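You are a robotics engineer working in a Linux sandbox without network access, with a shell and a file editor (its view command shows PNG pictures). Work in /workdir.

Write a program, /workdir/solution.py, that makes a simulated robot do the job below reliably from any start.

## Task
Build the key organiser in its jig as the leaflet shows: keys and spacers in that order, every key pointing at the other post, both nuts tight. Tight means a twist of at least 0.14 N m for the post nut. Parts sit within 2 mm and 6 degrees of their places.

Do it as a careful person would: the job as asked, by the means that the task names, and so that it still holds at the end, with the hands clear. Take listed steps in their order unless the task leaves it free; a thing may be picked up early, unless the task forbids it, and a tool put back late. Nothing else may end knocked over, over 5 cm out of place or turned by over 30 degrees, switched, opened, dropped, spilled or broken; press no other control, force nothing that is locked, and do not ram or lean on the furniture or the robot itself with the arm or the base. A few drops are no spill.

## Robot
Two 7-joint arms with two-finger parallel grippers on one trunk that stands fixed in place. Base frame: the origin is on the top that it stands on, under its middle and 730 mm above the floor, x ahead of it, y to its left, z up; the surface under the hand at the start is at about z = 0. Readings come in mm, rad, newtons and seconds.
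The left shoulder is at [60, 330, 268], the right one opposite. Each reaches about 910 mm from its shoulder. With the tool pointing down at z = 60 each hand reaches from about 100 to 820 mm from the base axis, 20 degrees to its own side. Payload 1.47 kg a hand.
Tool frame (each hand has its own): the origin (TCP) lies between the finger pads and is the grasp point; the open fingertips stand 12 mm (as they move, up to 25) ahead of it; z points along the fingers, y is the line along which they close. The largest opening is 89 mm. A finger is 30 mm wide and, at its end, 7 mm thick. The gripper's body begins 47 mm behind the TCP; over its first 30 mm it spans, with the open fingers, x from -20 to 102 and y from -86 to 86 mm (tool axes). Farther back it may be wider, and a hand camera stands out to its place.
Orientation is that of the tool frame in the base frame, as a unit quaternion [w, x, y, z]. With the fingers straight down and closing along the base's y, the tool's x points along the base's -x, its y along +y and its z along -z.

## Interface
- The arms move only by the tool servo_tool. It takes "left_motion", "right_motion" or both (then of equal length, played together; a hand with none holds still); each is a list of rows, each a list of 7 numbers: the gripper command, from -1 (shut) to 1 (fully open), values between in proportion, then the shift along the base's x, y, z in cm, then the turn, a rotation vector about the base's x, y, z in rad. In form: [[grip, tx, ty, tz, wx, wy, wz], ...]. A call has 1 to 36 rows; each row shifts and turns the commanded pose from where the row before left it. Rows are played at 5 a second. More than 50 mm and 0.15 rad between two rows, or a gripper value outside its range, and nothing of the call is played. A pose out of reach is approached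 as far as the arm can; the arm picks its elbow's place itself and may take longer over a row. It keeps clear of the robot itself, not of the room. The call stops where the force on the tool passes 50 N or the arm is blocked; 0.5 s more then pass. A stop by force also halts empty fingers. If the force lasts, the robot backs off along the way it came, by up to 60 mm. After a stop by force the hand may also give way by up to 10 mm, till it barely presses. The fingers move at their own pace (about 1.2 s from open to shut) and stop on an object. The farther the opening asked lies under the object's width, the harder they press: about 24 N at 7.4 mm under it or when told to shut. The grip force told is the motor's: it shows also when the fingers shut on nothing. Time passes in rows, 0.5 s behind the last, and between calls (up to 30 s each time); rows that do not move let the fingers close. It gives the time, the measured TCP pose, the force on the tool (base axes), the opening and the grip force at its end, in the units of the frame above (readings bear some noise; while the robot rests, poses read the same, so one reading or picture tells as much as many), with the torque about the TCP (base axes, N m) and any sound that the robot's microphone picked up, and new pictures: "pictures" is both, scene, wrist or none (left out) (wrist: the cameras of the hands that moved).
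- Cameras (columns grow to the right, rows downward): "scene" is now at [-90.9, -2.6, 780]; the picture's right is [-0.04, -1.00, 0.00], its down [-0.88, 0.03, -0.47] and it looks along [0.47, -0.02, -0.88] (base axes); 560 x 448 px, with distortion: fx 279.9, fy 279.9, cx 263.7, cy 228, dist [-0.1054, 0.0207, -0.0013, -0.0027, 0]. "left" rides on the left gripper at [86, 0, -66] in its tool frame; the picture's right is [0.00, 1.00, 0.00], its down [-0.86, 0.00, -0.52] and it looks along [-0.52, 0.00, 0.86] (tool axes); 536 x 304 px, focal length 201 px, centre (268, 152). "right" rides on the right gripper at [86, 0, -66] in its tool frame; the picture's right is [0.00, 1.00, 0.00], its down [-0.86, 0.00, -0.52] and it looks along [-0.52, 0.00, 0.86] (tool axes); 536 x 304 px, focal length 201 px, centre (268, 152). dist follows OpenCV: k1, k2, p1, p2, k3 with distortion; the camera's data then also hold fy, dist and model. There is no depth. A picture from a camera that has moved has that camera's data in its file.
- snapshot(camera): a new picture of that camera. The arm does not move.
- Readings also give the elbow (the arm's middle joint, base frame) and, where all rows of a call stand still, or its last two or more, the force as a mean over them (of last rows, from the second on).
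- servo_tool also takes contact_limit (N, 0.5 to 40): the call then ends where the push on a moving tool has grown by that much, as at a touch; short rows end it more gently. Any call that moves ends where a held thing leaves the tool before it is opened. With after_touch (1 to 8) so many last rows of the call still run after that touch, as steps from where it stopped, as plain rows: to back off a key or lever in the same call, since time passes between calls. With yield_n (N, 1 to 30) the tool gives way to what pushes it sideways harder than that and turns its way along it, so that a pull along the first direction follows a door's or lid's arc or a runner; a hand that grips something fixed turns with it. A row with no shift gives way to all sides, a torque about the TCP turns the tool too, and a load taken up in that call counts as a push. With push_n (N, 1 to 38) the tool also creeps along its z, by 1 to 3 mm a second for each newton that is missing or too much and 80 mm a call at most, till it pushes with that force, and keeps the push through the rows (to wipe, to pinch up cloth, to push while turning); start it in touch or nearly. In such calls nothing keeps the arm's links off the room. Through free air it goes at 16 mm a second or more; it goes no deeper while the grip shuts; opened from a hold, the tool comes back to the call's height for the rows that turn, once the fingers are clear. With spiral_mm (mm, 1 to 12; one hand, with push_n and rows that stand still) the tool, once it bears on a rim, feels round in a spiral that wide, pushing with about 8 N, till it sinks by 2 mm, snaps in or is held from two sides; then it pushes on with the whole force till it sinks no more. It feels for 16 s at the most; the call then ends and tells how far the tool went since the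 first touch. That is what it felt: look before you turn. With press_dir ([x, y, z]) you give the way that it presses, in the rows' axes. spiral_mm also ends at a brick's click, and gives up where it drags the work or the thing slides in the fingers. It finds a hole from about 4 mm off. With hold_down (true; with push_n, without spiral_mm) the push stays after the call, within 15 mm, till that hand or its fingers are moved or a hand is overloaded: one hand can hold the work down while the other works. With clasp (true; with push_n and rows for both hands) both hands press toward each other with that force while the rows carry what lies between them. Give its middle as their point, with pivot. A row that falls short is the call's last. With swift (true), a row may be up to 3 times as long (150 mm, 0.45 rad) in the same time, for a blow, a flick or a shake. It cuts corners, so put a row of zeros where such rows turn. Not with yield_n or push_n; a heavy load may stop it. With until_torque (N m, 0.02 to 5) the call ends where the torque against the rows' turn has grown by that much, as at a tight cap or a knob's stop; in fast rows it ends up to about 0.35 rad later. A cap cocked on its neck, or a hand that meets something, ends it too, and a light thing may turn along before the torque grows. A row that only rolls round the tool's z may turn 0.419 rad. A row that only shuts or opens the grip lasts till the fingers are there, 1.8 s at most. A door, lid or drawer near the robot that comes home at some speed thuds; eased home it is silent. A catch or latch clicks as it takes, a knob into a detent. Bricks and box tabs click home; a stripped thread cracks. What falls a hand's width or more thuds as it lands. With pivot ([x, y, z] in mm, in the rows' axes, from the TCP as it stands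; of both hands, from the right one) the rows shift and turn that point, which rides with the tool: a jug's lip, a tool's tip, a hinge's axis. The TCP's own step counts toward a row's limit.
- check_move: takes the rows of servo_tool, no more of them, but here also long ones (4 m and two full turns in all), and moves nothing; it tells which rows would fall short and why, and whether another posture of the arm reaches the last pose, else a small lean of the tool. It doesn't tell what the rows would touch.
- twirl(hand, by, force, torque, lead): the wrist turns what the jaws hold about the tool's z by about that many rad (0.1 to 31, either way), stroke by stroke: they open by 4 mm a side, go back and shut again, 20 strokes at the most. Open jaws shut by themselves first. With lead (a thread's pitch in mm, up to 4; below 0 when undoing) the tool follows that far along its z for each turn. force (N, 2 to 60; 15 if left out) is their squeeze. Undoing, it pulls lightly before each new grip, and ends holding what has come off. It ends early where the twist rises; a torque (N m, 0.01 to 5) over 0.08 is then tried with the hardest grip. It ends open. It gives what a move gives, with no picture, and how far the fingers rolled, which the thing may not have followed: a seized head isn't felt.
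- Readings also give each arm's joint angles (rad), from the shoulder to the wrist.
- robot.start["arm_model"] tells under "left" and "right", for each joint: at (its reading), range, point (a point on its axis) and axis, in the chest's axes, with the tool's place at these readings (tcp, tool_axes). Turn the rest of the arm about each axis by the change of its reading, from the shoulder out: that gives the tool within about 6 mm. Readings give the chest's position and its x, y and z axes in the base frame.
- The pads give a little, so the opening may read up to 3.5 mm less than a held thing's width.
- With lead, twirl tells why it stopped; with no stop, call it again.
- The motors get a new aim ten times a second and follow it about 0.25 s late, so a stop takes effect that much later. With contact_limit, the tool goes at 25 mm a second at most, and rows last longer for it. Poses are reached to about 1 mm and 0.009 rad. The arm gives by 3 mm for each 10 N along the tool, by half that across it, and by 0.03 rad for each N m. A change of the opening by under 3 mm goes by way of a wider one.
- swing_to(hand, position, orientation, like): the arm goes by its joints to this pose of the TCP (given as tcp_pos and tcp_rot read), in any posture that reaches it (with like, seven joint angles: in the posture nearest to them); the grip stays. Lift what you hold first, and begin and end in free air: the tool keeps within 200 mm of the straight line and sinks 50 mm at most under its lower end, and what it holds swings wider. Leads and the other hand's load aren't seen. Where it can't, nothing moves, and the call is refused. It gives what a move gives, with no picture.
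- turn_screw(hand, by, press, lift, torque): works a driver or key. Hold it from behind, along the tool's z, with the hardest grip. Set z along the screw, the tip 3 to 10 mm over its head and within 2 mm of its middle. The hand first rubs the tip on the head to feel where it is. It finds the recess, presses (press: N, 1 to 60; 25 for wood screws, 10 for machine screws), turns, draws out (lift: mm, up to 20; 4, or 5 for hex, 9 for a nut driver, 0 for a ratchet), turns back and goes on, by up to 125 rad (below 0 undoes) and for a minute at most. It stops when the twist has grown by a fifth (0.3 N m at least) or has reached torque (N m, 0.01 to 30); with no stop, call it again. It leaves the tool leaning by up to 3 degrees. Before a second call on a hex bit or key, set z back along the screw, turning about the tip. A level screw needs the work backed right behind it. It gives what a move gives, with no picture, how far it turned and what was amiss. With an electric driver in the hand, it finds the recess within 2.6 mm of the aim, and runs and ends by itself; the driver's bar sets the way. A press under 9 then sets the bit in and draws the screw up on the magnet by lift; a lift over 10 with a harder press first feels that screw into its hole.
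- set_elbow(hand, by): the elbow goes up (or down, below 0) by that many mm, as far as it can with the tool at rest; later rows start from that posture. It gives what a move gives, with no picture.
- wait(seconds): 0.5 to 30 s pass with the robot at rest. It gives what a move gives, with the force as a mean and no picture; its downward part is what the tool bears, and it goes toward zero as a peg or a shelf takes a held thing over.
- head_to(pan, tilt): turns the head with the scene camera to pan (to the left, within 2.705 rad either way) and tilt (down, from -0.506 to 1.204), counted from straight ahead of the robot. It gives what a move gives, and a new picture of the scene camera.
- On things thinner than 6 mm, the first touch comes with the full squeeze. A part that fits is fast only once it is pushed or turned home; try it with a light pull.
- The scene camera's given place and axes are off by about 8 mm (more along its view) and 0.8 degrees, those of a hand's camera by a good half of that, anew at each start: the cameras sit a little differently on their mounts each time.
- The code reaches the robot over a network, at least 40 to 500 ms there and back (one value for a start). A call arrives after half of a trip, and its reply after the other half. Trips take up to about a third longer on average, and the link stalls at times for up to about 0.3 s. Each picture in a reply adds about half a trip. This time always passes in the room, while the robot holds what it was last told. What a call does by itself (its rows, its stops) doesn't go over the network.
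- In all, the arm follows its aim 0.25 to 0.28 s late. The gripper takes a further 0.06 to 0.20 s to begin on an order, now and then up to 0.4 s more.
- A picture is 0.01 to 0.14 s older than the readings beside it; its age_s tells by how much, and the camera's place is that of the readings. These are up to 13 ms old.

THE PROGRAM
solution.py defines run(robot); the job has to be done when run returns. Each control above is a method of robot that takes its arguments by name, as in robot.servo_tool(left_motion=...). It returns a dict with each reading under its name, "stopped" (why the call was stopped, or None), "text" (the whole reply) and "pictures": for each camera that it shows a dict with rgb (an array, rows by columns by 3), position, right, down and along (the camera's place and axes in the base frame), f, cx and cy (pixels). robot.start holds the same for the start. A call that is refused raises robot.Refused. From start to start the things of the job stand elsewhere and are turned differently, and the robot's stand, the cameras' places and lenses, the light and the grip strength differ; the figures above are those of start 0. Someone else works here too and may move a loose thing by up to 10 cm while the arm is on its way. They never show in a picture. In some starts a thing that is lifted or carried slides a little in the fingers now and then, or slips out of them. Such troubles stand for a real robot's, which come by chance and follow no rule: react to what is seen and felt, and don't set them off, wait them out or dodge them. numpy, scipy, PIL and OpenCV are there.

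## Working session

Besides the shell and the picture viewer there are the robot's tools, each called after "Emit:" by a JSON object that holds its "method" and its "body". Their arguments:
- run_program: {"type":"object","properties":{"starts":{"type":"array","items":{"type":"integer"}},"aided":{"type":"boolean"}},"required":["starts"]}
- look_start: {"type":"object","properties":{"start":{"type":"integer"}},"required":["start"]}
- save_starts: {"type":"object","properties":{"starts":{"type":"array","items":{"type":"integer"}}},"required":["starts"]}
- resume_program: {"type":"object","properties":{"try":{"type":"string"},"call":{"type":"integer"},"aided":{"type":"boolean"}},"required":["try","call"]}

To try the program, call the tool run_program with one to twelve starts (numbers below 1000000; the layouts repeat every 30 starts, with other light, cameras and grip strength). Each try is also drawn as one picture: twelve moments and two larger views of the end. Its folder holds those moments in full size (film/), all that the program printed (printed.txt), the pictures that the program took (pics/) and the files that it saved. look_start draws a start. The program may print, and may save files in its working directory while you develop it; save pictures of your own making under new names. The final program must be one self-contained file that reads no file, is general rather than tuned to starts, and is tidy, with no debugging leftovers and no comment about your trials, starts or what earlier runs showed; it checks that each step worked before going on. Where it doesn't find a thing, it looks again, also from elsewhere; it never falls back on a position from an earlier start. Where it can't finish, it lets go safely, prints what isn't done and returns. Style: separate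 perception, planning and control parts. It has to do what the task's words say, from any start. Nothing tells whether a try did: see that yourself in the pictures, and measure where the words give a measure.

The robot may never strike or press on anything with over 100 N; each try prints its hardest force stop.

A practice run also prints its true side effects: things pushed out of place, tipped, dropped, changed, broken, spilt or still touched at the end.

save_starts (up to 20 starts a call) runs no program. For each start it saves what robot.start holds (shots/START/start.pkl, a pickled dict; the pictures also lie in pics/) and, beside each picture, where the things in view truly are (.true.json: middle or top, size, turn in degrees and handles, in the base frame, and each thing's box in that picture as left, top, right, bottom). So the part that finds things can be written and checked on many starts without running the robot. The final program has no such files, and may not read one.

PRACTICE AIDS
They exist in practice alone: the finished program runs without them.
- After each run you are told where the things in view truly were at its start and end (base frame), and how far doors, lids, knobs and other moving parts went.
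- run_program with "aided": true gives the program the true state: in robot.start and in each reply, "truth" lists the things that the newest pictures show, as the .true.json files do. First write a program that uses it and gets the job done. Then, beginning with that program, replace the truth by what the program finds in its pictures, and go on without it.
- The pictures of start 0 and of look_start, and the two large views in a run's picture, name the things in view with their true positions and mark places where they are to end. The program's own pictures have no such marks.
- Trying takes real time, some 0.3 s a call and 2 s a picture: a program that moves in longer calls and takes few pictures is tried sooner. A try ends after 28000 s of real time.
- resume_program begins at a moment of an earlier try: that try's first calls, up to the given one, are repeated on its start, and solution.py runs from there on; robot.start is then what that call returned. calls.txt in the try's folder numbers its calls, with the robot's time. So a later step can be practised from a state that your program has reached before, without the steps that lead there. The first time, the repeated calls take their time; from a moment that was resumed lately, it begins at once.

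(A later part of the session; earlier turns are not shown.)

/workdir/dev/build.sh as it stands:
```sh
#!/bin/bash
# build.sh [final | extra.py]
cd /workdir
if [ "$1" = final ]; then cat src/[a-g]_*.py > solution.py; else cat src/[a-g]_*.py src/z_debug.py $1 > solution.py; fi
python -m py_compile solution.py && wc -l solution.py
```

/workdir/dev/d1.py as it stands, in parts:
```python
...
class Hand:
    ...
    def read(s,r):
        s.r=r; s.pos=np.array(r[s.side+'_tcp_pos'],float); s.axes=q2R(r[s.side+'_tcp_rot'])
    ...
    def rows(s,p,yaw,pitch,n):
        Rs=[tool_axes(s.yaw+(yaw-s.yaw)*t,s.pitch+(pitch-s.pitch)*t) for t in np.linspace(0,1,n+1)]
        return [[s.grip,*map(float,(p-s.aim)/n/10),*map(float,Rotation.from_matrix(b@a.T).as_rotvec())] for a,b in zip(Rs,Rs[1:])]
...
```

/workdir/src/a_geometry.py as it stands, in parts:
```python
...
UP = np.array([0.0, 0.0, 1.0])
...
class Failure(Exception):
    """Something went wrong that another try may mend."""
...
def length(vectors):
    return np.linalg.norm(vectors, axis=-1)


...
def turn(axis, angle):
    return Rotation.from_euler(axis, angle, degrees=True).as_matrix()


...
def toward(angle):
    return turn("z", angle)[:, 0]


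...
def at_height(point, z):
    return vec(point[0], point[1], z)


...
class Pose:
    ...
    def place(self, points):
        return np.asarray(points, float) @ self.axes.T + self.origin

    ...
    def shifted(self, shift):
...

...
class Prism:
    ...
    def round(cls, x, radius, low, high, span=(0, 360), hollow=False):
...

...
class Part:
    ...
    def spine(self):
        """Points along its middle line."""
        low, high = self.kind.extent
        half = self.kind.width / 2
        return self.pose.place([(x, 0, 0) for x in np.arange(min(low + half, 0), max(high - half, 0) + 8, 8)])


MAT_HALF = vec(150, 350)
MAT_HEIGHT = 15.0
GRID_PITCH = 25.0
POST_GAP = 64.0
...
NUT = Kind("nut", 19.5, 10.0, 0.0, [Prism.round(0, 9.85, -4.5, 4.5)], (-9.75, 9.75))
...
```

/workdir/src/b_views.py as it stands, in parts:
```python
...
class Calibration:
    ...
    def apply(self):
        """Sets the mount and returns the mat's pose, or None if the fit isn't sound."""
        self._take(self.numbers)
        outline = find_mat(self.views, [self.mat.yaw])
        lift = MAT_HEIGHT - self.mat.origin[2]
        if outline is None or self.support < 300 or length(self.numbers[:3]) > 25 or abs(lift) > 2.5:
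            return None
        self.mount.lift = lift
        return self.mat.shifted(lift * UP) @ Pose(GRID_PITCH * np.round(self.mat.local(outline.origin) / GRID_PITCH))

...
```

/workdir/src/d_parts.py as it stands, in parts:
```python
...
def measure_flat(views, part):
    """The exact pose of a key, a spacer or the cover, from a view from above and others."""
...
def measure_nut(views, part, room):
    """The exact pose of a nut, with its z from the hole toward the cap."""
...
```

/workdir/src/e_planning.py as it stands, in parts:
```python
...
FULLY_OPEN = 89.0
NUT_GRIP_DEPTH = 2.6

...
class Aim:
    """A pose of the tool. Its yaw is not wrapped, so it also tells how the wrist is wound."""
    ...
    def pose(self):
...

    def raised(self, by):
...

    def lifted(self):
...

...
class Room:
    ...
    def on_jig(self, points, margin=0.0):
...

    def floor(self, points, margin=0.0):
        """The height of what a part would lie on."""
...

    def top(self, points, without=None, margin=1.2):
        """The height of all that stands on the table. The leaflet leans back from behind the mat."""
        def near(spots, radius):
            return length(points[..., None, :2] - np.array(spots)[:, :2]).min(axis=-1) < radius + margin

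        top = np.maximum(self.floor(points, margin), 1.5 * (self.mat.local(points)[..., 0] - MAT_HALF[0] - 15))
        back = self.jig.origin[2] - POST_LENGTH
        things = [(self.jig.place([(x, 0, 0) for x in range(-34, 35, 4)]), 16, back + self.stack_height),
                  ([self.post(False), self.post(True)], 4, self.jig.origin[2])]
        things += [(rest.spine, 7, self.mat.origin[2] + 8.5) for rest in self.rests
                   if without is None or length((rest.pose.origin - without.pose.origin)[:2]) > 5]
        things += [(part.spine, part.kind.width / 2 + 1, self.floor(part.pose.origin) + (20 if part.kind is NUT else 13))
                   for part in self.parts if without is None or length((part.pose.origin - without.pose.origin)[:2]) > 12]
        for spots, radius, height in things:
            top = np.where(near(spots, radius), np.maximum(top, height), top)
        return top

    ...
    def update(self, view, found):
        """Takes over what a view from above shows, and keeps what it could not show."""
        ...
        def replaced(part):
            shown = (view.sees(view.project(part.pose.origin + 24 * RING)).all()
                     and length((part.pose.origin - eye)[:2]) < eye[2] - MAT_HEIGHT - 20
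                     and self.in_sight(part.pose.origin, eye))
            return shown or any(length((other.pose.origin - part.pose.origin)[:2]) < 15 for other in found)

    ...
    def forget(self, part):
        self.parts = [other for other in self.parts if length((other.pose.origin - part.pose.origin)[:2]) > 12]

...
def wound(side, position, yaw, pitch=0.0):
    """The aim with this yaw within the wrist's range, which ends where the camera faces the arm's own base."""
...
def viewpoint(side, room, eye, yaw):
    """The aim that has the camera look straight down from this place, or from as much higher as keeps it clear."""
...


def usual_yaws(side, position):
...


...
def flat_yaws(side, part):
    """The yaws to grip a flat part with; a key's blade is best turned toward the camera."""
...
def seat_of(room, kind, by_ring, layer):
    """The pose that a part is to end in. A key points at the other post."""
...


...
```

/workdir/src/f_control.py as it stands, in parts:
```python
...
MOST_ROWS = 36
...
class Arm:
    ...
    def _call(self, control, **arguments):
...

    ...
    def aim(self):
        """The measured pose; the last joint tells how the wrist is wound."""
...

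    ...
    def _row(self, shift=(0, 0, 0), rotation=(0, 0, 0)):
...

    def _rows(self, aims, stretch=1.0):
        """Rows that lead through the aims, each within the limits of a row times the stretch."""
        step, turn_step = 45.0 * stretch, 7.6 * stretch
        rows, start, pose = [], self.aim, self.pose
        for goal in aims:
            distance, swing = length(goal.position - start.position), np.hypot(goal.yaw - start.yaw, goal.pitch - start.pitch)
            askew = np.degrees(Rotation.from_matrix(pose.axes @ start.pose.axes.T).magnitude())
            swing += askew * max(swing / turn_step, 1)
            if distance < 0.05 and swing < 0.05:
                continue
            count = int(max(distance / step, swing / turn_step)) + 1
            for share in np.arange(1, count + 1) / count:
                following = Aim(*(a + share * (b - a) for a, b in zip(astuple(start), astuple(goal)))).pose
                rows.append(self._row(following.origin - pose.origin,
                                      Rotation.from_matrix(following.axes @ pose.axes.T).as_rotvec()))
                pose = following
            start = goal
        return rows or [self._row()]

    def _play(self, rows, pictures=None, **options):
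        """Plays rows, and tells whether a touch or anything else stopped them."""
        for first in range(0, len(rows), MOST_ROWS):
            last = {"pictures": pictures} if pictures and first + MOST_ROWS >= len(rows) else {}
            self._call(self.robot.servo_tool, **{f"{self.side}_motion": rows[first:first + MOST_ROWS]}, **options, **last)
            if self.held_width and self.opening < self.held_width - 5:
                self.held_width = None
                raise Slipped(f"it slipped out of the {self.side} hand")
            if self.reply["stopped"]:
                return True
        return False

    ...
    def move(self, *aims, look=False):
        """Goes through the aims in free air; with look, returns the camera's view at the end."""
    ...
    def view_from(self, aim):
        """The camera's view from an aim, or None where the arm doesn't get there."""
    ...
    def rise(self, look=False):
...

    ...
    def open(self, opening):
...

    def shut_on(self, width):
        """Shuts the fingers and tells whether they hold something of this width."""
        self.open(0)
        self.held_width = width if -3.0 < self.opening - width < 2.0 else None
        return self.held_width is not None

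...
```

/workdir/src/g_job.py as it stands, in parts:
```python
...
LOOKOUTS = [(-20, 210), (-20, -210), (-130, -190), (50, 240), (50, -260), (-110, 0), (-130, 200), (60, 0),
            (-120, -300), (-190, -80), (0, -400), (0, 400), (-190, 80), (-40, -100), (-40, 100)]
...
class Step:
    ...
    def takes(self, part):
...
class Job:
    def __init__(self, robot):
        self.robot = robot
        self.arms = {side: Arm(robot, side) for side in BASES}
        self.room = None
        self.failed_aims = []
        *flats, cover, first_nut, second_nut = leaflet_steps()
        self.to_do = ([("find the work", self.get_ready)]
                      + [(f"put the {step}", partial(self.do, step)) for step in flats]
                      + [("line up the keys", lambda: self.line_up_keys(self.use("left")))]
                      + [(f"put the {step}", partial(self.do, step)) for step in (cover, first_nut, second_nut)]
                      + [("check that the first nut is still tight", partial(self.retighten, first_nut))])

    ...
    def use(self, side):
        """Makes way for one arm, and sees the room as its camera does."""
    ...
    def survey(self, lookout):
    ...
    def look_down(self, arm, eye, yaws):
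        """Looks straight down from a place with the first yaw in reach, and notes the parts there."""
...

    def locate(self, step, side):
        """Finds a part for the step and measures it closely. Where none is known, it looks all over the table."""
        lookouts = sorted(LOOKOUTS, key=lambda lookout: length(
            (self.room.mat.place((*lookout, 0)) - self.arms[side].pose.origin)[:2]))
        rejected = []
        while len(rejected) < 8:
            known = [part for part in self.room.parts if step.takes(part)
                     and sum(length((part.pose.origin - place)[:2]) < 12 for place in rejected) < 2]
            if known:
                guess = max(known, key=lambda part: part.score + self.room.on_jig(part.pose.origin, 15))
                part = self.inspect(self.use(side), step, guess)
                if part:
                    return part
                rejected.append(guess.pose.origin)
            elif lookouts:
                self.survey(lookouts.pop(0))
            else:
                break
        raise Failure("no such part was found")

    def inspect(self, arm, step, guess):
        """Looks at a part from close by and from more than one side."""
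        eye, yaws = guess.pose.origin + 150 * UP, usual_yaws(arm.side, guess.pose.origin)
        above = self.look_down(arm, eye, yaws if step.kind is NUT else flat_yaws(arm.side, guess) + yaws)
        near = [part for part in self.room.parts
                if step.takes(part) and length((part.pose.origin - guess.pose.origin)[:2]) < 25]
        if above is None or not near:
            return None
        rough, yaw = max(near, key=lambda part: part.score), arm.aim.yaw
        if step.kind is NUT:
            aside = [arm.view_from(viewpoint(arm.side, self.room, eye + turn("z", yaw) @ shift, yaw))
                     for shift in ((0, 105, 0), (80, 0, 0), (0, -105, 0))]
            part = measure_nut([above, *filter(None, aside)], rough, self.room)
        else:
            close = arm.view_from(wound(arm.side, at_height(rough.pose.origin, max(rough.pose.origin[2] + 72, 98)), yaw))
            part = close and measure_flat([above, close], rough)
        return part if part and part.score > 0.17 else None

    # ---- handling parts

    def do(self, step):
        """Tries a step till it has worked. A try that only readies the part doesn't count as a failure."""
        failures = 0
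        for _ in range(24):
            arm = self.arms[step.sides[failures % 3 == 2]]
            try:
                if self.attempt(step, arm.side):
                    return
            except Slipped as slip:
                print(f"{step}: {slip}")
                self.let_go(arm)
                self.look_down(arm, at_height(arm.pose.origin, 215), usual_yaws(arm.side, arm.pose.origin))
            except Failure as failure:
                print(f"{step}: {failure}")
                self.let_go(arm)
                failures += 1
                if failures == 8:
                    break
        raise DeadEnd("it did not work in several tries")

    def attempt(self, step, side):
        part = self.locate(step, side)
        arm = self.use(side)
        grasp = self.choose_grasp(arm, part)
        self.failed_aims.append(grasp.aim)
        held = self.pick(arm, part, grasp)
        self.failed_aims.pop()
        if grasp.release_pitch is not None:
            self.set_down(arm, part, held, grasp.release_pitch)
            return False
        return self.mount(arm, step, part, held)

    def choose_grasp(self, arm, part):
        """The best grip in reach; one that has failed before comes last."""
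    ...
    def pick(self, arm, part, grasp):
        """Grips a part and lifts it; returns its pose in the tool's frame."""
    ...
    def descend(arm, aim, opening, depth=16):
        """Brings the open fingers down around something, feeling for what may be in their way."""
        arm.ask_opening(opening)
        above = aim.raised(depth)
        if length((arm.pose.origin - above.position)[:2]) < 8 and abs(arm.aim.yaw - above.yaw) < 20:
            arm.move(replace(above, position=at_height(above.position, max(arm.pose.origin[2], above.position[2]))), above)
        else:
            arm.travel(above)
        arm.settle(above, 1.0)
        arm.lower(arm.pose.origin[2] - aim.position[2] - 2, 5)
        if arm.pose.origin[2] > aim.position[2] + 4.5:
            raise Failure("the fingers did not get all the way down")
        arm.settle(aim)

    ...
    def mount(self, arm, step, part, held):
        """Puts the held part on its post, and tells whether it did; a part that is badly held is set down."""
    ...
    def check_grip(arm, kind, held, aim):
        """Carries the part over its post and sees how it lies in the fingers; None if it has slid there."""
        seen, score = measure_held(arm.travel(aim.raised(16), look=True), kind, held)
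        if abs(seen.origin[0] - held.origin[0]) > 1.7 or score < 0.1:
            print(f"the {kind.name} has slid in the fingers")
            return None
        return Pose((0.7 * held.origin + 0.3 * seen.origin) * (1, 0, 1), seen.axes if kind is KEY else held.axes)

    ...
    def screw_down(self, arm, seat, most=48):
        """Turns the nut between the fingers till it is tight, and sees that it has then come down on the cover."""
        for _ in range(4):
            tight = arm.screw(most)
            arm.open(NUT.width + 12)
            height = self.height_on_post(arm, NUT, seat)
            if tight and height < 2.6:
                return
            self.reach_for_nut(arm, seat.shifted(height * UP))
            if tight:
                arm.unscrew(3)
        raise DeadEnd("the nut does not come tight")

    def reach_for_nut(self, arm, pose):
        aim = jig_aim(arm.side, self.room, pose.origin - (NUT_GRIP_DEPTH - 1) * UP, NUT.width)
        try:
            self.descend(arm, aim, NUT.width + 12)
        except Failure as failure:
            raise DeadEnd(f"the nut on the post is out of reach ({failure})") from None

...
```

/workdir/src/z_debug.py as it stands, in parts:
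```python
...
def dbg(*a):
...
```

```bash
cd /workdir; sed -i 's/self.support < 300/self.support < 450/' src/b_views.py; for s in 42 43; do cut -c1-250 runs/013_start$s/log.txt | grep -v "find_parts" | awk '/put the cover/{f=1} f' | head -70; echo; done
```

```text
[ 703.0] PRINT done: put the cover on both posts (layer 6)
[ 717.8] measure_nut #93+3 [ 196.12 -296.43   20.7 ] [0. 0. 1.] score 0.56 False -0.48 None [('post nut', [196.0, -297.0, 20.0], -83.0, 0)] (0s)
[ 749.1] open 0 19.3 [ 200.6 -293.8   44.5] [0.  0.  0.1] (1s)
[ 749.1] shut_on True 19.3 [ 200.6 -293.8   44.5] -150 -12 [0.  0.  0.1] (1s)
[ 759.9] open 33.3 33.0 [207.5  49.1  44.2] [ 0.1  0.2 -0.7] (1s)
[ 760.9] set_down -12 [-0.18  0.   24.36] [207.4  47.7 113.7] -12 (10s)
[ 770.7] measure_nut #96+4 [213.1  48.5  20.7] [0. 0. 1.] score 0.55 False -0.26 None [('post nut', [213.0, 48.0, 20.0], 58.0, 0)] (0s)
[ 783.9] open 0 19.3 [213.2  48.8  43.6] [ 0.3 -0.2 -0.4] (1s)
[ 783.9] shut_on True 19.3 [213.2  48.8  43.6] -90 0 [ 0.3 -0.2 -0.4] (1s)
[ 787.7] measure_held #100 nut expected [-0.3 -0.  22.9] 90.08 seen [ 0.2   0.01 22.9 ] 90.08 score 0.28 w 19.3 tool [294.1 -84.9 113.9] [('post nut', [-1.1, -0.1, 23.9], 54.0, 0)] (0s)
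[ 792.2] touch_down -0.47 [ 0.  -0.3  2. ] (4s)
[ 802.8] find_post True [ 0.04 -0.04 -1.9 ] [0.2 2.6 0.9] (8s)
[ 864.5] _twirl 31 [-0.3  0.1 -0.5] [-0.03, -0.01, 0.02] [294.7 -85.4  93.7] -280 19.02 7 29.1 (62s)
[ 924.2] _twirl 28.98 [0.  0.2 0.7] [-0.01, 0.02, -0.02] [294.3 -85.7  91.5] -331 16.58 6 29.1 (60s)
[ 950.1]   STOP right the twist at the wrist rose to the torque asked for [294.7 -85.2  91.5] [ 0.  -0.3 -0.7]
[ 950.1] _twirl 12.4 [ 0.  -0.3 -0.7] [0.0, -0.01, -0.01] [294.7 -85.2  91.5] -286 2.81 3 29.1 (26s)
[ 951.5] open 31.5 31.2 [294.7 -85.3  91.5] [ 0.4  0.2 -1. ] (1s)
[ 952.7] measure_on_post #101 nut height 1.0 score 0.51 white [('house key', [295.0, -39.0, 41.0], -89.0, 0), ('key space', [295.0, -22.0, 45.0], -90.0, 0), ('house key', [295.0, -68.0, 45.0], 88.0, 0), ('key space', [295.0, -86.0, 57.0], -92.0, 0), 
[ 952.7] PRINT done: put the nut on the post by the ring (layer 7)
[ 968.2] measure_nut #102+3 [ 152.29 -268.43   20.7 ] [0. 0. 1.] score 0.37 False -0.29 None [('post nut', [152.0, -269.0, 20.0], 161.0, 0)] (0s)
[1004.0] open 0 19.9 [ 157.  -266.    44.6] [-0.2  0.7  0.4] (1s)
[1004.0] shut_on True 19.9 [ 157.  -266.    44.6] -150 -12 [-0.2  0.7  0.4] (1s)
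[1014.8] open 33.9 33.8 [185.3  48.3  44.6] [-0.2 -0.1  0.6] (1s)
[1015.8] set_down -12 [-0.29 -0.   24.48] [187.   46.5 115.3] -9 (10s)
[1025.4] measure_nut #105+4 [191.29  47.09  20.7 ] [0. 0. 1.] score 0.54 False -0.19 None [('post nut', [191.0, 47.0, 20.0], -58.0, 0)] (0s)
[1038.6] open 0 19.1 [191.6  47.5  43.7] [ 0.4 -1.4  0. ] (1s)
[1038.6] shut_on True 19.1 [191.6  47.5  43.7] -90 0 [ 0.4 -1.4  0. ] (1s)
[1042.2] measure_held #109 nut expected [-0.34 -0.   23.  ] 89.84 seen [ 0.1   0.07 23.  ] 89.84 score 0.38 w 19.1 tool [294.4 -21.2 112.3] [('post nut', [-0.9, -0.3, 23.3], -55.0, 0)] (0s)
[1047.0] touch_down -0.37 [ 0.1 -0.9 -0.1] (4s)
[1059.6] find_post True [-0.09  0.01 -1.7 ] [ 0.6 -0.4  1. ] (9s)
[1106.0]   STOP right the grip shut on nothing [294.1 -22.8 100.4] [-0.3  0.6  0.2]
[1106.0] _twirl 31 [-0.3  0.6  0.2] [0.0, 0.0, 0.0] [294.1 -22.8 100.4] -90 9.43 4 0.3 (46s)
[1107.4] open 31.5 32.1 [294.1 -22.9 100.3] [-0.3  0.6  0.5] (1s)
[1108.6] measure_on_post #110 nut height 4.0 score 0.55 white [('house key', [296.0, -39.0, 41.0], -90.0, 0), ('key space', [295.0, -22.0, 45.0], -90.0, 0), ('house key', [296.0, -68.0, 45.0], 88.0, 0), ('key space', [295.0, -86.0, 57.0], -93.0, 0), 
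[1175.1] _twirl 31 [-0.1 -0.1 -0.9] [-0.01, 0.02, 0.03] [295.4 -22.2  93.5] -280 19.02 7 29.3 (62s)
[1222.2]   STOP right the twist at the wrist rose to the torque asked for [295.1 -21.   91.4] [ 0.4 -0.1  0.3]
[1222.2] _twirl 28.98 [ 0.4 -0.1  0.3] [0.05, 0.01, -0.04] [295.1 -21.   91.4] -250 8.73 5 29.3 (47s)
[1223.5] open 31.5 31.2 [295.1 -21.   91.3] [1.4 0.  0.2] (1s)
[1224.8] measure_on_post #111 nut height 1.5 score 0.43 white [('house key', [296.0, -39.0, 41.0], -89.0, 0), ('key space', [295.0, -22.0, 45.0], -90.0, 0), ('house key', [296.0, -68.0, 45.0], 88.0, 0), ('key space', [295.0, -86.0, 57.0], -92.0, 0), 
[1224.8] PRINT done: put the nut on the far post (layer 7)
[1247.7]   STOP right the twist at the wrist rose to the torque asked for [295.1 -85.4  91.2] [ 0.3 -0.3  0.4]
[1247.7] _twirl 8 [ 0.3 -0.3  0.4] [-0.03, 0.0, -0.03] [295.1 -85.4  91.2] -113 0.19 2 30.3 (12s)
[1249.2] open 31.5 31.0 [295.  -85.4  91.1] [ 1.3 -0.4 -0.3] (2s)
[1250.4] measure_on_post #112 nut height -1.0 score 0.47 white [('house key', [295.0, -39.0, 41.0], -89.0, 0), ('key space', [295.0, -22.0, 45.0], -90.0, 0), ('house key', [295.0, -68.0, 45.0], 88.0, 0), ('key space', [295.0, -86.0, 57.0], -92.0, 0),
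[1250.4] PRINT done: check that the first nut is still tight
[1254.6] END real 2257.26

[ 945.8] PRINT done: put the cover on both posts (layer 6)
[ 965.5] measure_nut #121+4 [ 245.03 -129.14   20.7 ] [0. 0. 1.] score 0.51 False -0.22 None [('post nut', [245.0, -129.0, 20.0], -103.0, 0)] (0s)
[ 976.5] open 0 19.8 [ 244.9 -129.6   43.6] [ 0.1 -0.1 -0.1] (2s)
[ 976.5] shut_on True 19.8 [ 244.9 -129.6   43.6] -90 0 [ 0.1 -0.1 -0.1] (2s)
[ 981.0] measure_held #125 nut expected [ 0.53  0.   22.9 ] 90.0 seen [ 0.85 -0.23 22.9 ] 90.0 score 0.27 w 19.8 tool [345.   14.5 113.2] [('post nut', [0.4, -0.1, 23.2], -102.0, 0)] (0s)
[ 988.1] touch_down -0.32 [-0.9 -0.2  0.6] (6s)
[1006.0] find_post True [ 0.07 -0.27 -1.7 ] [-1.2  1.2  0.5] (15s)
[1070.7] _twirl 31 [ 0.6 -0.1  0.5] [0.0, -0.01, -0.02] [343.3  14.5  93.6] -321 19.72 7 30.2 (65s)
[1150.3]   STOP right the grip shut on nothing [342.6  13.9  97.1] [0.7 0.4 0.6]
[1150.3] _twirl 28.28 [0.7 0.4 0.6] [0.01, 0.0, 0.01] [342.6  13.9  97.1] -243 18.15 7 0.0 (80s)
[1152.0] open 31.5 32.2 [342.6  13.9  97. ] [-0.2 -0.4 -0.3] (2s)
[1153.4] measure_on_post #126 nut height 1.0 score 0.5 white [('house key', [345.0, 61.0, 41.0], -89.0, 0), ('key space', [345.0, 14.0, 41.0], -89.0, 0), ('house key', [345.0, 32.0, 45.0], 88.0, 0), ('key space', [345.0, 78.0, 45.0], -91.0, 0), ('hou
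[1173.8]   STOP right the twist at the wrist rose to the torque asked for [344.1  14.7  93.2] [ 0.4 -0.6  0.1]
[1173.8] _twirl 31 [ 0.4 -0.6  0.1] [-0.01, -0.01, 0.0] [344.1  14.7  93.2] -96 0.04 2 29.3 (12s)
[1175.4] open 31.5 31.2 [344.1  14.7  93.2] [-0.4 -0.4  0. ] (2s)
[1176.9] measure_on_post #127 nut height 1.0 score 0.47 white [('house key', [345.0, 61.0, 41.0], -89.0, 0), ('key space', [345.0, 14.0, 41.0], -89.0, 0), ('house key', [345.0, 32.0, 45.0], 89.0, 0), ('key space', [344.0, 78.0, 45.0], -91.0, 0), ('ho
[1176.9] PRINT done: put the nut on the post by the ring (layer 7)
[1187.8] measure_nut #128+3 [ 186.9  -227.61   10.45] [-1.    0.03 -0.  ] score 0.33 False None 0.43 [('post nut', [187.0, -228.0, 10.0], 89.0, 90)] (0s)
[1208.9] open 0 20.0 [ 186.1 -227.9   30.8] [ 0.4 -0.7 -0.3] (1s)
[1208.9] shut_on True 20.0 [ 186.1 -227.9   30.8] -181 -12 [ 0.4 -0.7 -0.3] (1s)
[1221.7] open 34.0 33.6 [241.5 -54.   45.6] [-0.3  0.5  0.6] (2s)
[1222.9] set_down -12 [ 4.99 -0.   19.75] [240.5 -54.1 113.4] -23 (12s)
[1234.7] measure_nut #131+4 [239.3  -52.91  25.45] [ 0.91 -0.41 -0.  ] score 0.32 False -0.16 None [('post nut', [241.0, -54.0, 25.0], -113.0, 90)] (0s)
[1252.1] open 0 20.0 [251.7 -58.4  44.4] [ 0.1 -0.8  0.9] (2s)
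[1252.1] shut_on True 20.0 [251.7 -58.4  44.4] -204 -12 [ 0.1 -0.8  0.9] (2s)
[1265.3] open 34.0 33.7 [248.7 -67.3  39.6] [-0.4 -0.9 -0.7] (1s)
[1266.6] set_down 64 [-9.36 -0.   21.34] [248.3 -68.  114. ] -53 (12s)
[1282.0] measure_nut #136+4 [239.69 -55.69  20.7 ] [0. 0. 1.] score 0.54 False -0.27 None [('post nut', [240.0, -56.0, 20.0], 109.0, 0)] (0s)
[1297.3] open 0 19.9 [239.5 -55.6  43.1] [-0.3  0.2  0.6] (2s)
[1297.3] shut_on True 19.9 [239.5 -55.6  43.1] -90 0 [-0.3  0.2  0.6] (2s)
[1301.9] measure_held #140 nut expected [-0.19  0.   22.4 ] 89.84 seen [ 0.45 -0.   22.4 ] 89.84 score 0.41 w 19.9 tool [343.9  78.3 113.1] [('post nut', [-0.3, 0.1, 23.1], 109.0, 0)] (0s)
[1306.9] touch_down -0.32 [-0.4  0.3 -0.8] (4s)
[1318.6] find_post True [ 0.04 -0.21 -2.  ] [ 0.3 -0.4  0.2] (8s)
[1380.0] _twirl 31 [ 0.9 -0.1  0.2] [0.03, -0.02, 0.04] [344.8  78.7  92.8] -250 18.5 7 30.7 (61s)
[1440.3] _twirl 29.5 [ 0.  -0.9  0.9] [0.01, 0.0, 0.01] [344.6  78.1  90.6] -250 15.71 6 30.7 (60s)
[1476.0]   STOP right the twist at the wrist rose to the torque asked for [345.4  79.1  90.3] [ 0.1 -0.2  0.4]
[1476.0] _twirl 13.79 [ 0.1 -0.2  0.4] [-0.04, -0.03, 0.01] [345.4  79.1  90.3] -92 4.1 4 30.1 (36s)
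[1477.6] open 31.5 31.4 [345.4  79.   90.1] [0.2 0.3 0. ] (2s)
[1479.1] measure_on_post #141 nut height 1.0 score 0.49 black [('house key', [345.0, 61.0, 41.0], -89.0, 0), ('key space', [346.0, 14.0, 41.0], -89.0, 0), ('house key', [346.0, 32.0, 45.0], 89.0, 0), ('key space', [344.0, 78.0, 45.0], -91.0, 0), ('ho
[1479.1] PRINT done: put the nut on the far post (layer 7)
[1499.0]   STOP right the twist at the wrist rose to the torque asked for [344.5  13.2  91. ] [ 0.1 -0.2  1. ]
[1499.0] _twirl 8 [ 0.1 -0.2  1. ] [-0.03, -0.01, 0.0] [344.5  13.2  91. ] -103 0.04 2 29.2 (12s)
[1500.6] open 31.5 31.7 [344.5  13.1  91. ] [ 0.3 -0.6 -1.3] (2s)
[1502.0] measure_on_post #142 nut height 0.5 score 0.48 white [('house key', [345.0, 61.0, 41.0], -89.0, 0), ('key space', [345.0, 14.0, 41.0], -89.0, 0), ('house key', [345.0, 32.0, 45.0], 89.0, 0), ('key space', [344.0, 78.0, 45.0], -91.0, 0), ('ho
[1502.0] PRINT done: check that the first nut is still tight
[1511.2] END real 2552.26
```

```bash
cd /workdir; python - <<'E'
p='src/g_job.py'; s=open(p).read()
a=s.index('    def locate(self'); b=s.index('    # ---- handling parts')
s=s[:a]+'''    def doubts(self, part):
        """How often this step has failed at the part's place."""
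        return sum(length((part.pose.origin - place)[:2]) < 15 for place in self.failed_places)

    def promise(self, part):
        """How good a choice a part is. One that has fallen on the jig is in the way, so it comes first."""
        return (part.score + self.room.on_jig(part.pose.origin, 15)) * 0.75 ** self.doubts(part)

    def locate(self, step, side):
        """Finds a part for the step and measures it closely. Where none is sure, it looks all over the table."""
        lookouts = sorted(LOOKOUTS, key=lambda lookout: length(
            (self.room.mat.place((*lookout, 0)) - self.arms[side].pose.origin)[:2]))
        for _ in range(6):
            while lookouts and not any(self.promise(part) > 0.35 for part in filter(step.takes, self.room.parts)):
                self.survey(lookouts.pop(0))
            guess = max(filter(step.takes, self.room.parts), key=self.promise, default=None)
            if guess is None:
                break
            part = self.inspect(self.use(side), step, guess)
            if part:
                return part
            self.failed_places.append(guess.pose.origin)
        raise Failure("no such part was found")

    def inspect(self, arm, step, guess):
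        """Looks at a part from close by and from more than one side; after a failure, from other places."""
        doubts = self.doubts(guess)
        eye = guess.pose.origin + 150 * UP + min(doubts, 1) * 40 * toward(137.5 * doubts)
        yaws = usual_yaws(arm.side, eye)
        above = self.look_down(arm, eye, yaws if step.kind is NUT else flat_yaws(arm.side, guess)[doubts % 2:] + yaws)
        near = [part for part in self.room.parts
                if step.takes(part) and length((part.pose.origin - guess.pose.origin)[:2]) < 25]
        if above is None or not near:
            return None
        rough, yaw = max(near, key=lambda part: part.score), arm.aim.yaw
        if step.kind is NUT:
            aside = [arm.view_from(viewpoint(arm.side, self.room, eye + turn("z", yaw) @ shift, yaw))
                     for shift in ((0, 105, 0), (80, 0, 0), (0, -105, 0))]
            part = measure_nut([above, *filter(None, aside)], rough, self.room)
        else:
            over = at_height(rough.pose.origin, max(rough.pose.origin[2] + 72, 98))
            close = arm.view_from(wound(arm.side, over, yaw))
            part = close and measure_flat([above, close], rough)
        return part if part and part.score > 0.18 else None

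'''+s[b:]
s=s.replace('''        self.failed_aims = []
        *flats''','''        self.failed_places, self.failed_aims = [], []
        *flats''')
s=s.replace('''        failures = 0
        for _ in range(24):''','''        self.failed_places, self.failed_aims = [], []
        failures = 0
        for _ in range(24):''')
s=s.replace('''        grasp = self.choose_grasp(arm, part)
        self.failed_aims.append(grasp.aim)
        held = self.pick(arm, part, grasp)
        self.failed_aims.pop()
''','''        self.failed_places.append(part.pose.origin)
        grasp = self.choose_grasp(arm, part)
        self.failed_aims.append(grasp.aim)
        held = self.pick(arm, part, grasp)
        del self.failed_places[-1], self.failed_aims[-1]
''')
s=s.replace("> 1.7 or score < 0.1","> 2.6 or score < 0.1")
s=s.replace("self.reach_for_nut(arm, seat.shifted(height * UP))","self.reach_for_nut(arm, seat.shifted(max(height, 0) * UP))")
s=s.replace("pose.origin - (NUT_GRIP_DEPTH - 1) * UP","pose.origin - NUT_GRIP_DEPTH * UP")
open(p,'w').write(s)
p='src/e_planning.py'; s=open(p).read()
s=s.replace("NUT_GRIP_DEPTH = 2.6","NUT_GRIP_DEPTH = 3.1")
s=s.replace('''        things += [(part.spine, part.kind.width / 2 + 1, self.floor(part.pose.origin) + (20 if part.kind is NUT else 13))
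                   for part in self.parts if without is None or length((part.pose.origin - without.pose.origin)[:2]) > 12]
''','''        things += [(part.spine, part.kind.width / 2 + 1, self.floor(part.pose.origin) + 13 + 7 * (part.kind is NUT))
                   for part in self.parts if without is None or part.distance(without.pose.origin) > 12]
''')
s=s.replace("if without is None or length((rest.pose.origin - without.pose.origin)[:2]) > 5]","if without is None or rest.distance(without.pose.origin) > 5]")
s=s.replace("and length((part.pose.origin - eye)[:2]) < eye[2] - MAT_HEIGHT - 20","and part.distance(eye) < eye[2] - MAT_HEIGHT - 20")
s=s.replace("any(length((other.pose.origin - part.pose.origin)[:2]) < 15 for other in found)","any(other.distance(part.pose.origin) < 15 for other in found)")
s=s.replace("if length((other.pose.origin - part.pose.origin)[:2]) > 12]","if other.distance(part.pose.origin) > 12]")
open(p,'w').write(s)
p='src/g_job.py'; s=open(p).read()
s=s.replace("sum(length((part.pose.origin - place)[:2]) < 15 for place in self.failed_places)","sum(part.distance(place) < 15 for place in self.failed_places)")
s=s.replace('''        near = [part for part in self.room.parts
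                if step.takes(part) and length((part.pose.origin - guess.pose.origin)[:2]) < 25]
''','''        near = [part for part in self.room.parts if step.takes(part) and part.distance(guess.pose.origin) < 25]
''')
s=s.replace('''            arm.move(replace(above, position=at_height(above.position, max(arm.pose.origin[2], above.position[2]))), above)
''','''            arm.move(above.raised(max(arm.pose.origin[2] - above.position[2], 0)), above)
''')
open(p,'w').write(s)
p='src/a_geometry.py'; s=open(p).read()
s=s.replace('''        return self.pose.place([(x, 0, 0) for x in np.arange(min(low + half, 0), max(high - half, 0) + 8, 8)])
''','''        return self.pose.place([(x, 0, 0) for x in np.arange(min(low + half, 0), max(high - half, 0) + 8, 8)])

    def distance(self, point):
        """From its middle to a point, seen from above."""
        return length((self.pose.origin - point)[:2])
''')
open(p,'w').write(s)
p='src/f_control.py'; s=open(p).read()
s=s.replace("if -3.0 < self.opening - width < 2.0 else","if -2.0 < self.opening - width < 1.5 else")
s=s.replace('''            distance, swing = length(goal.position - start.position), np.hypot(goal.yaw - start.yaw, goal.pitch - start.pitch)
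''','''            distance = length(goal.position - start.position)
            swing = np.hypot(goal.yaw - start.yaw, goal.pitch - start.pitch)
''')
s=s.replace('''            last = {"pictures": pictures} if pictures and first + MOST_ROWS >= len(rows) else {}
            self._call(self.robot.servo_tool, **{f"{self.side}_motion": rows[first:first + MOST_ROWS]}, **options, **last)
''','''            options[f"{self.side}_motion"] = rows[first:first + MOST_ROWS]
            if pictures and first + MOST_ROWS >= len(rows):
                options["pictures"] = pictures
            self._call(self.robot.servo_tool, **options)
''')
open(p,'w').write(s)
E
dev/build.sh final; python dev/lint.py; cat dev/x_short.py | head -30; head -5 runs/013_start42/calls.txt; ls runs/013_start42
```

```text
1666 solution.py
long lines []

_steps0 = leaflet_steps
def leaflet_steps():
    s = _steps0(); return s[:NFLAT] + s[-2:]
NFLAT = 2
_mount0 = Job.mount
_DONE = []
def _mount(self, arm, step, part, held):
    if step.kind is not NUT: return _mount0(self, arm, step, part, held)
    aim, _ = threading_aim(arm.side, self.room, NUT, held, seat_of(self.room, NUT, step.by_ring, step.layer))
    measure_held(arm.travel(aim.raised(16), look=True), NUT, held)
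    p = self.room.mat.place((100, 40 * len(_DONE), 0)); _DONE.append(p)
    arm.travel(wound(arm.side, p + 40 * UP, -90)); arm.lower(15, 3); arm.open(32); arm.rise()
    return True
Job.mount = _mount
_takes0 = Step.takes
Step.takes = lambda s, part: _takes0(s, part) and all(length((part.pose.origin - p)[:2]) > 20 for p in _DONE)
Job.tighten = lambda *a: None
1 4.0 s servo_tool
2 7.0 s servo_tool
3 10.8 s servo_tool
4 11.7 s check_move
5 13.7 s servo_tool
calls.txt
film
film.png
log.txt
pics
pics.pkl
printed.txt
solution.py
```

```bash
cd /workdir; cat > dev/x_trouble.py <<'E'

import random
_RNG = random.Random()
_PLAN = {}
_check0 = Job.check_grip
_COUNT = {}
def _check(arm, kind, held, aim):
    if not _PLAN:
        _RNG.seed(int(1000 * sum(arm.robot.start['left_tcp_pos']) + 77 * arm.mount.pose.origin[0] * 1000))
        _PLAN.update({('key', _RNG.randrange(5)): 1, ('spacer', _RNG.randrange(5)): 1, _RNG.choice([('cover', 0), ('nut', 0), ('nut', 1)]): 1})
        dbg('PLAN', _PLAN)
    n = _COUNT[kind.name] = _COUNT.get(kind.name, -1) + 1
    if (kind.name, n) in _PLAN:
        f = _RNG.uniform(0.1, 0.8); a, b = arm.aim, aim.lifted()
        arm.move(Aim(a.position + f * (b.position - a.position), a.yaw + f * (b.yaw - a.yaw), 0))
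        r = arm.robot.servo_tool(**{arm.side + '_motion': [[2 * (kind.width + 6) / 89 - 1, 0, 0, 0, 0, 0, 0]]})
        dbg('INJECT drop', kind.name, f, arm.pose.origin)
    return _check0(arm, kind, held, aim)
Job.check_grip = staticmethod(_check)
_jobrun0 = Job.run
def _jobrun(self):
    _jobrun0(self)
    arm = self.use('right'); seat = seat_of(self.room, NUT, False, 6)
    self.reach_for_nut(arm, seat); arm.open(0); out = []
    for i in range(16):
        arm._play([arm._row(rotation=(0, 0, -0.02 * (i > 0)))] + [arm._row()] * 3)
        out.append((round(arm.aim.yaw, 1), arm.reply['right_ft_torque'][2]))
        if abs(out[-1][1]) > 0.3: break
    dbg('TORQUE', out)
    t = _RNG.choice([0.3, 0.4, 0.5])
    arm._call(arm.robot.twirl, hand='right', by=4, lead=0.7, torque=t); dbg('OVER', t, arm.reply['text'][:300], arm.reply.get('fingers rolled'))
    arm.open(32); arm.rise()
Job.run = _jobrun
E
dev/build.sh dev/x_trouble.py
```

```text
1762 solution.py
```

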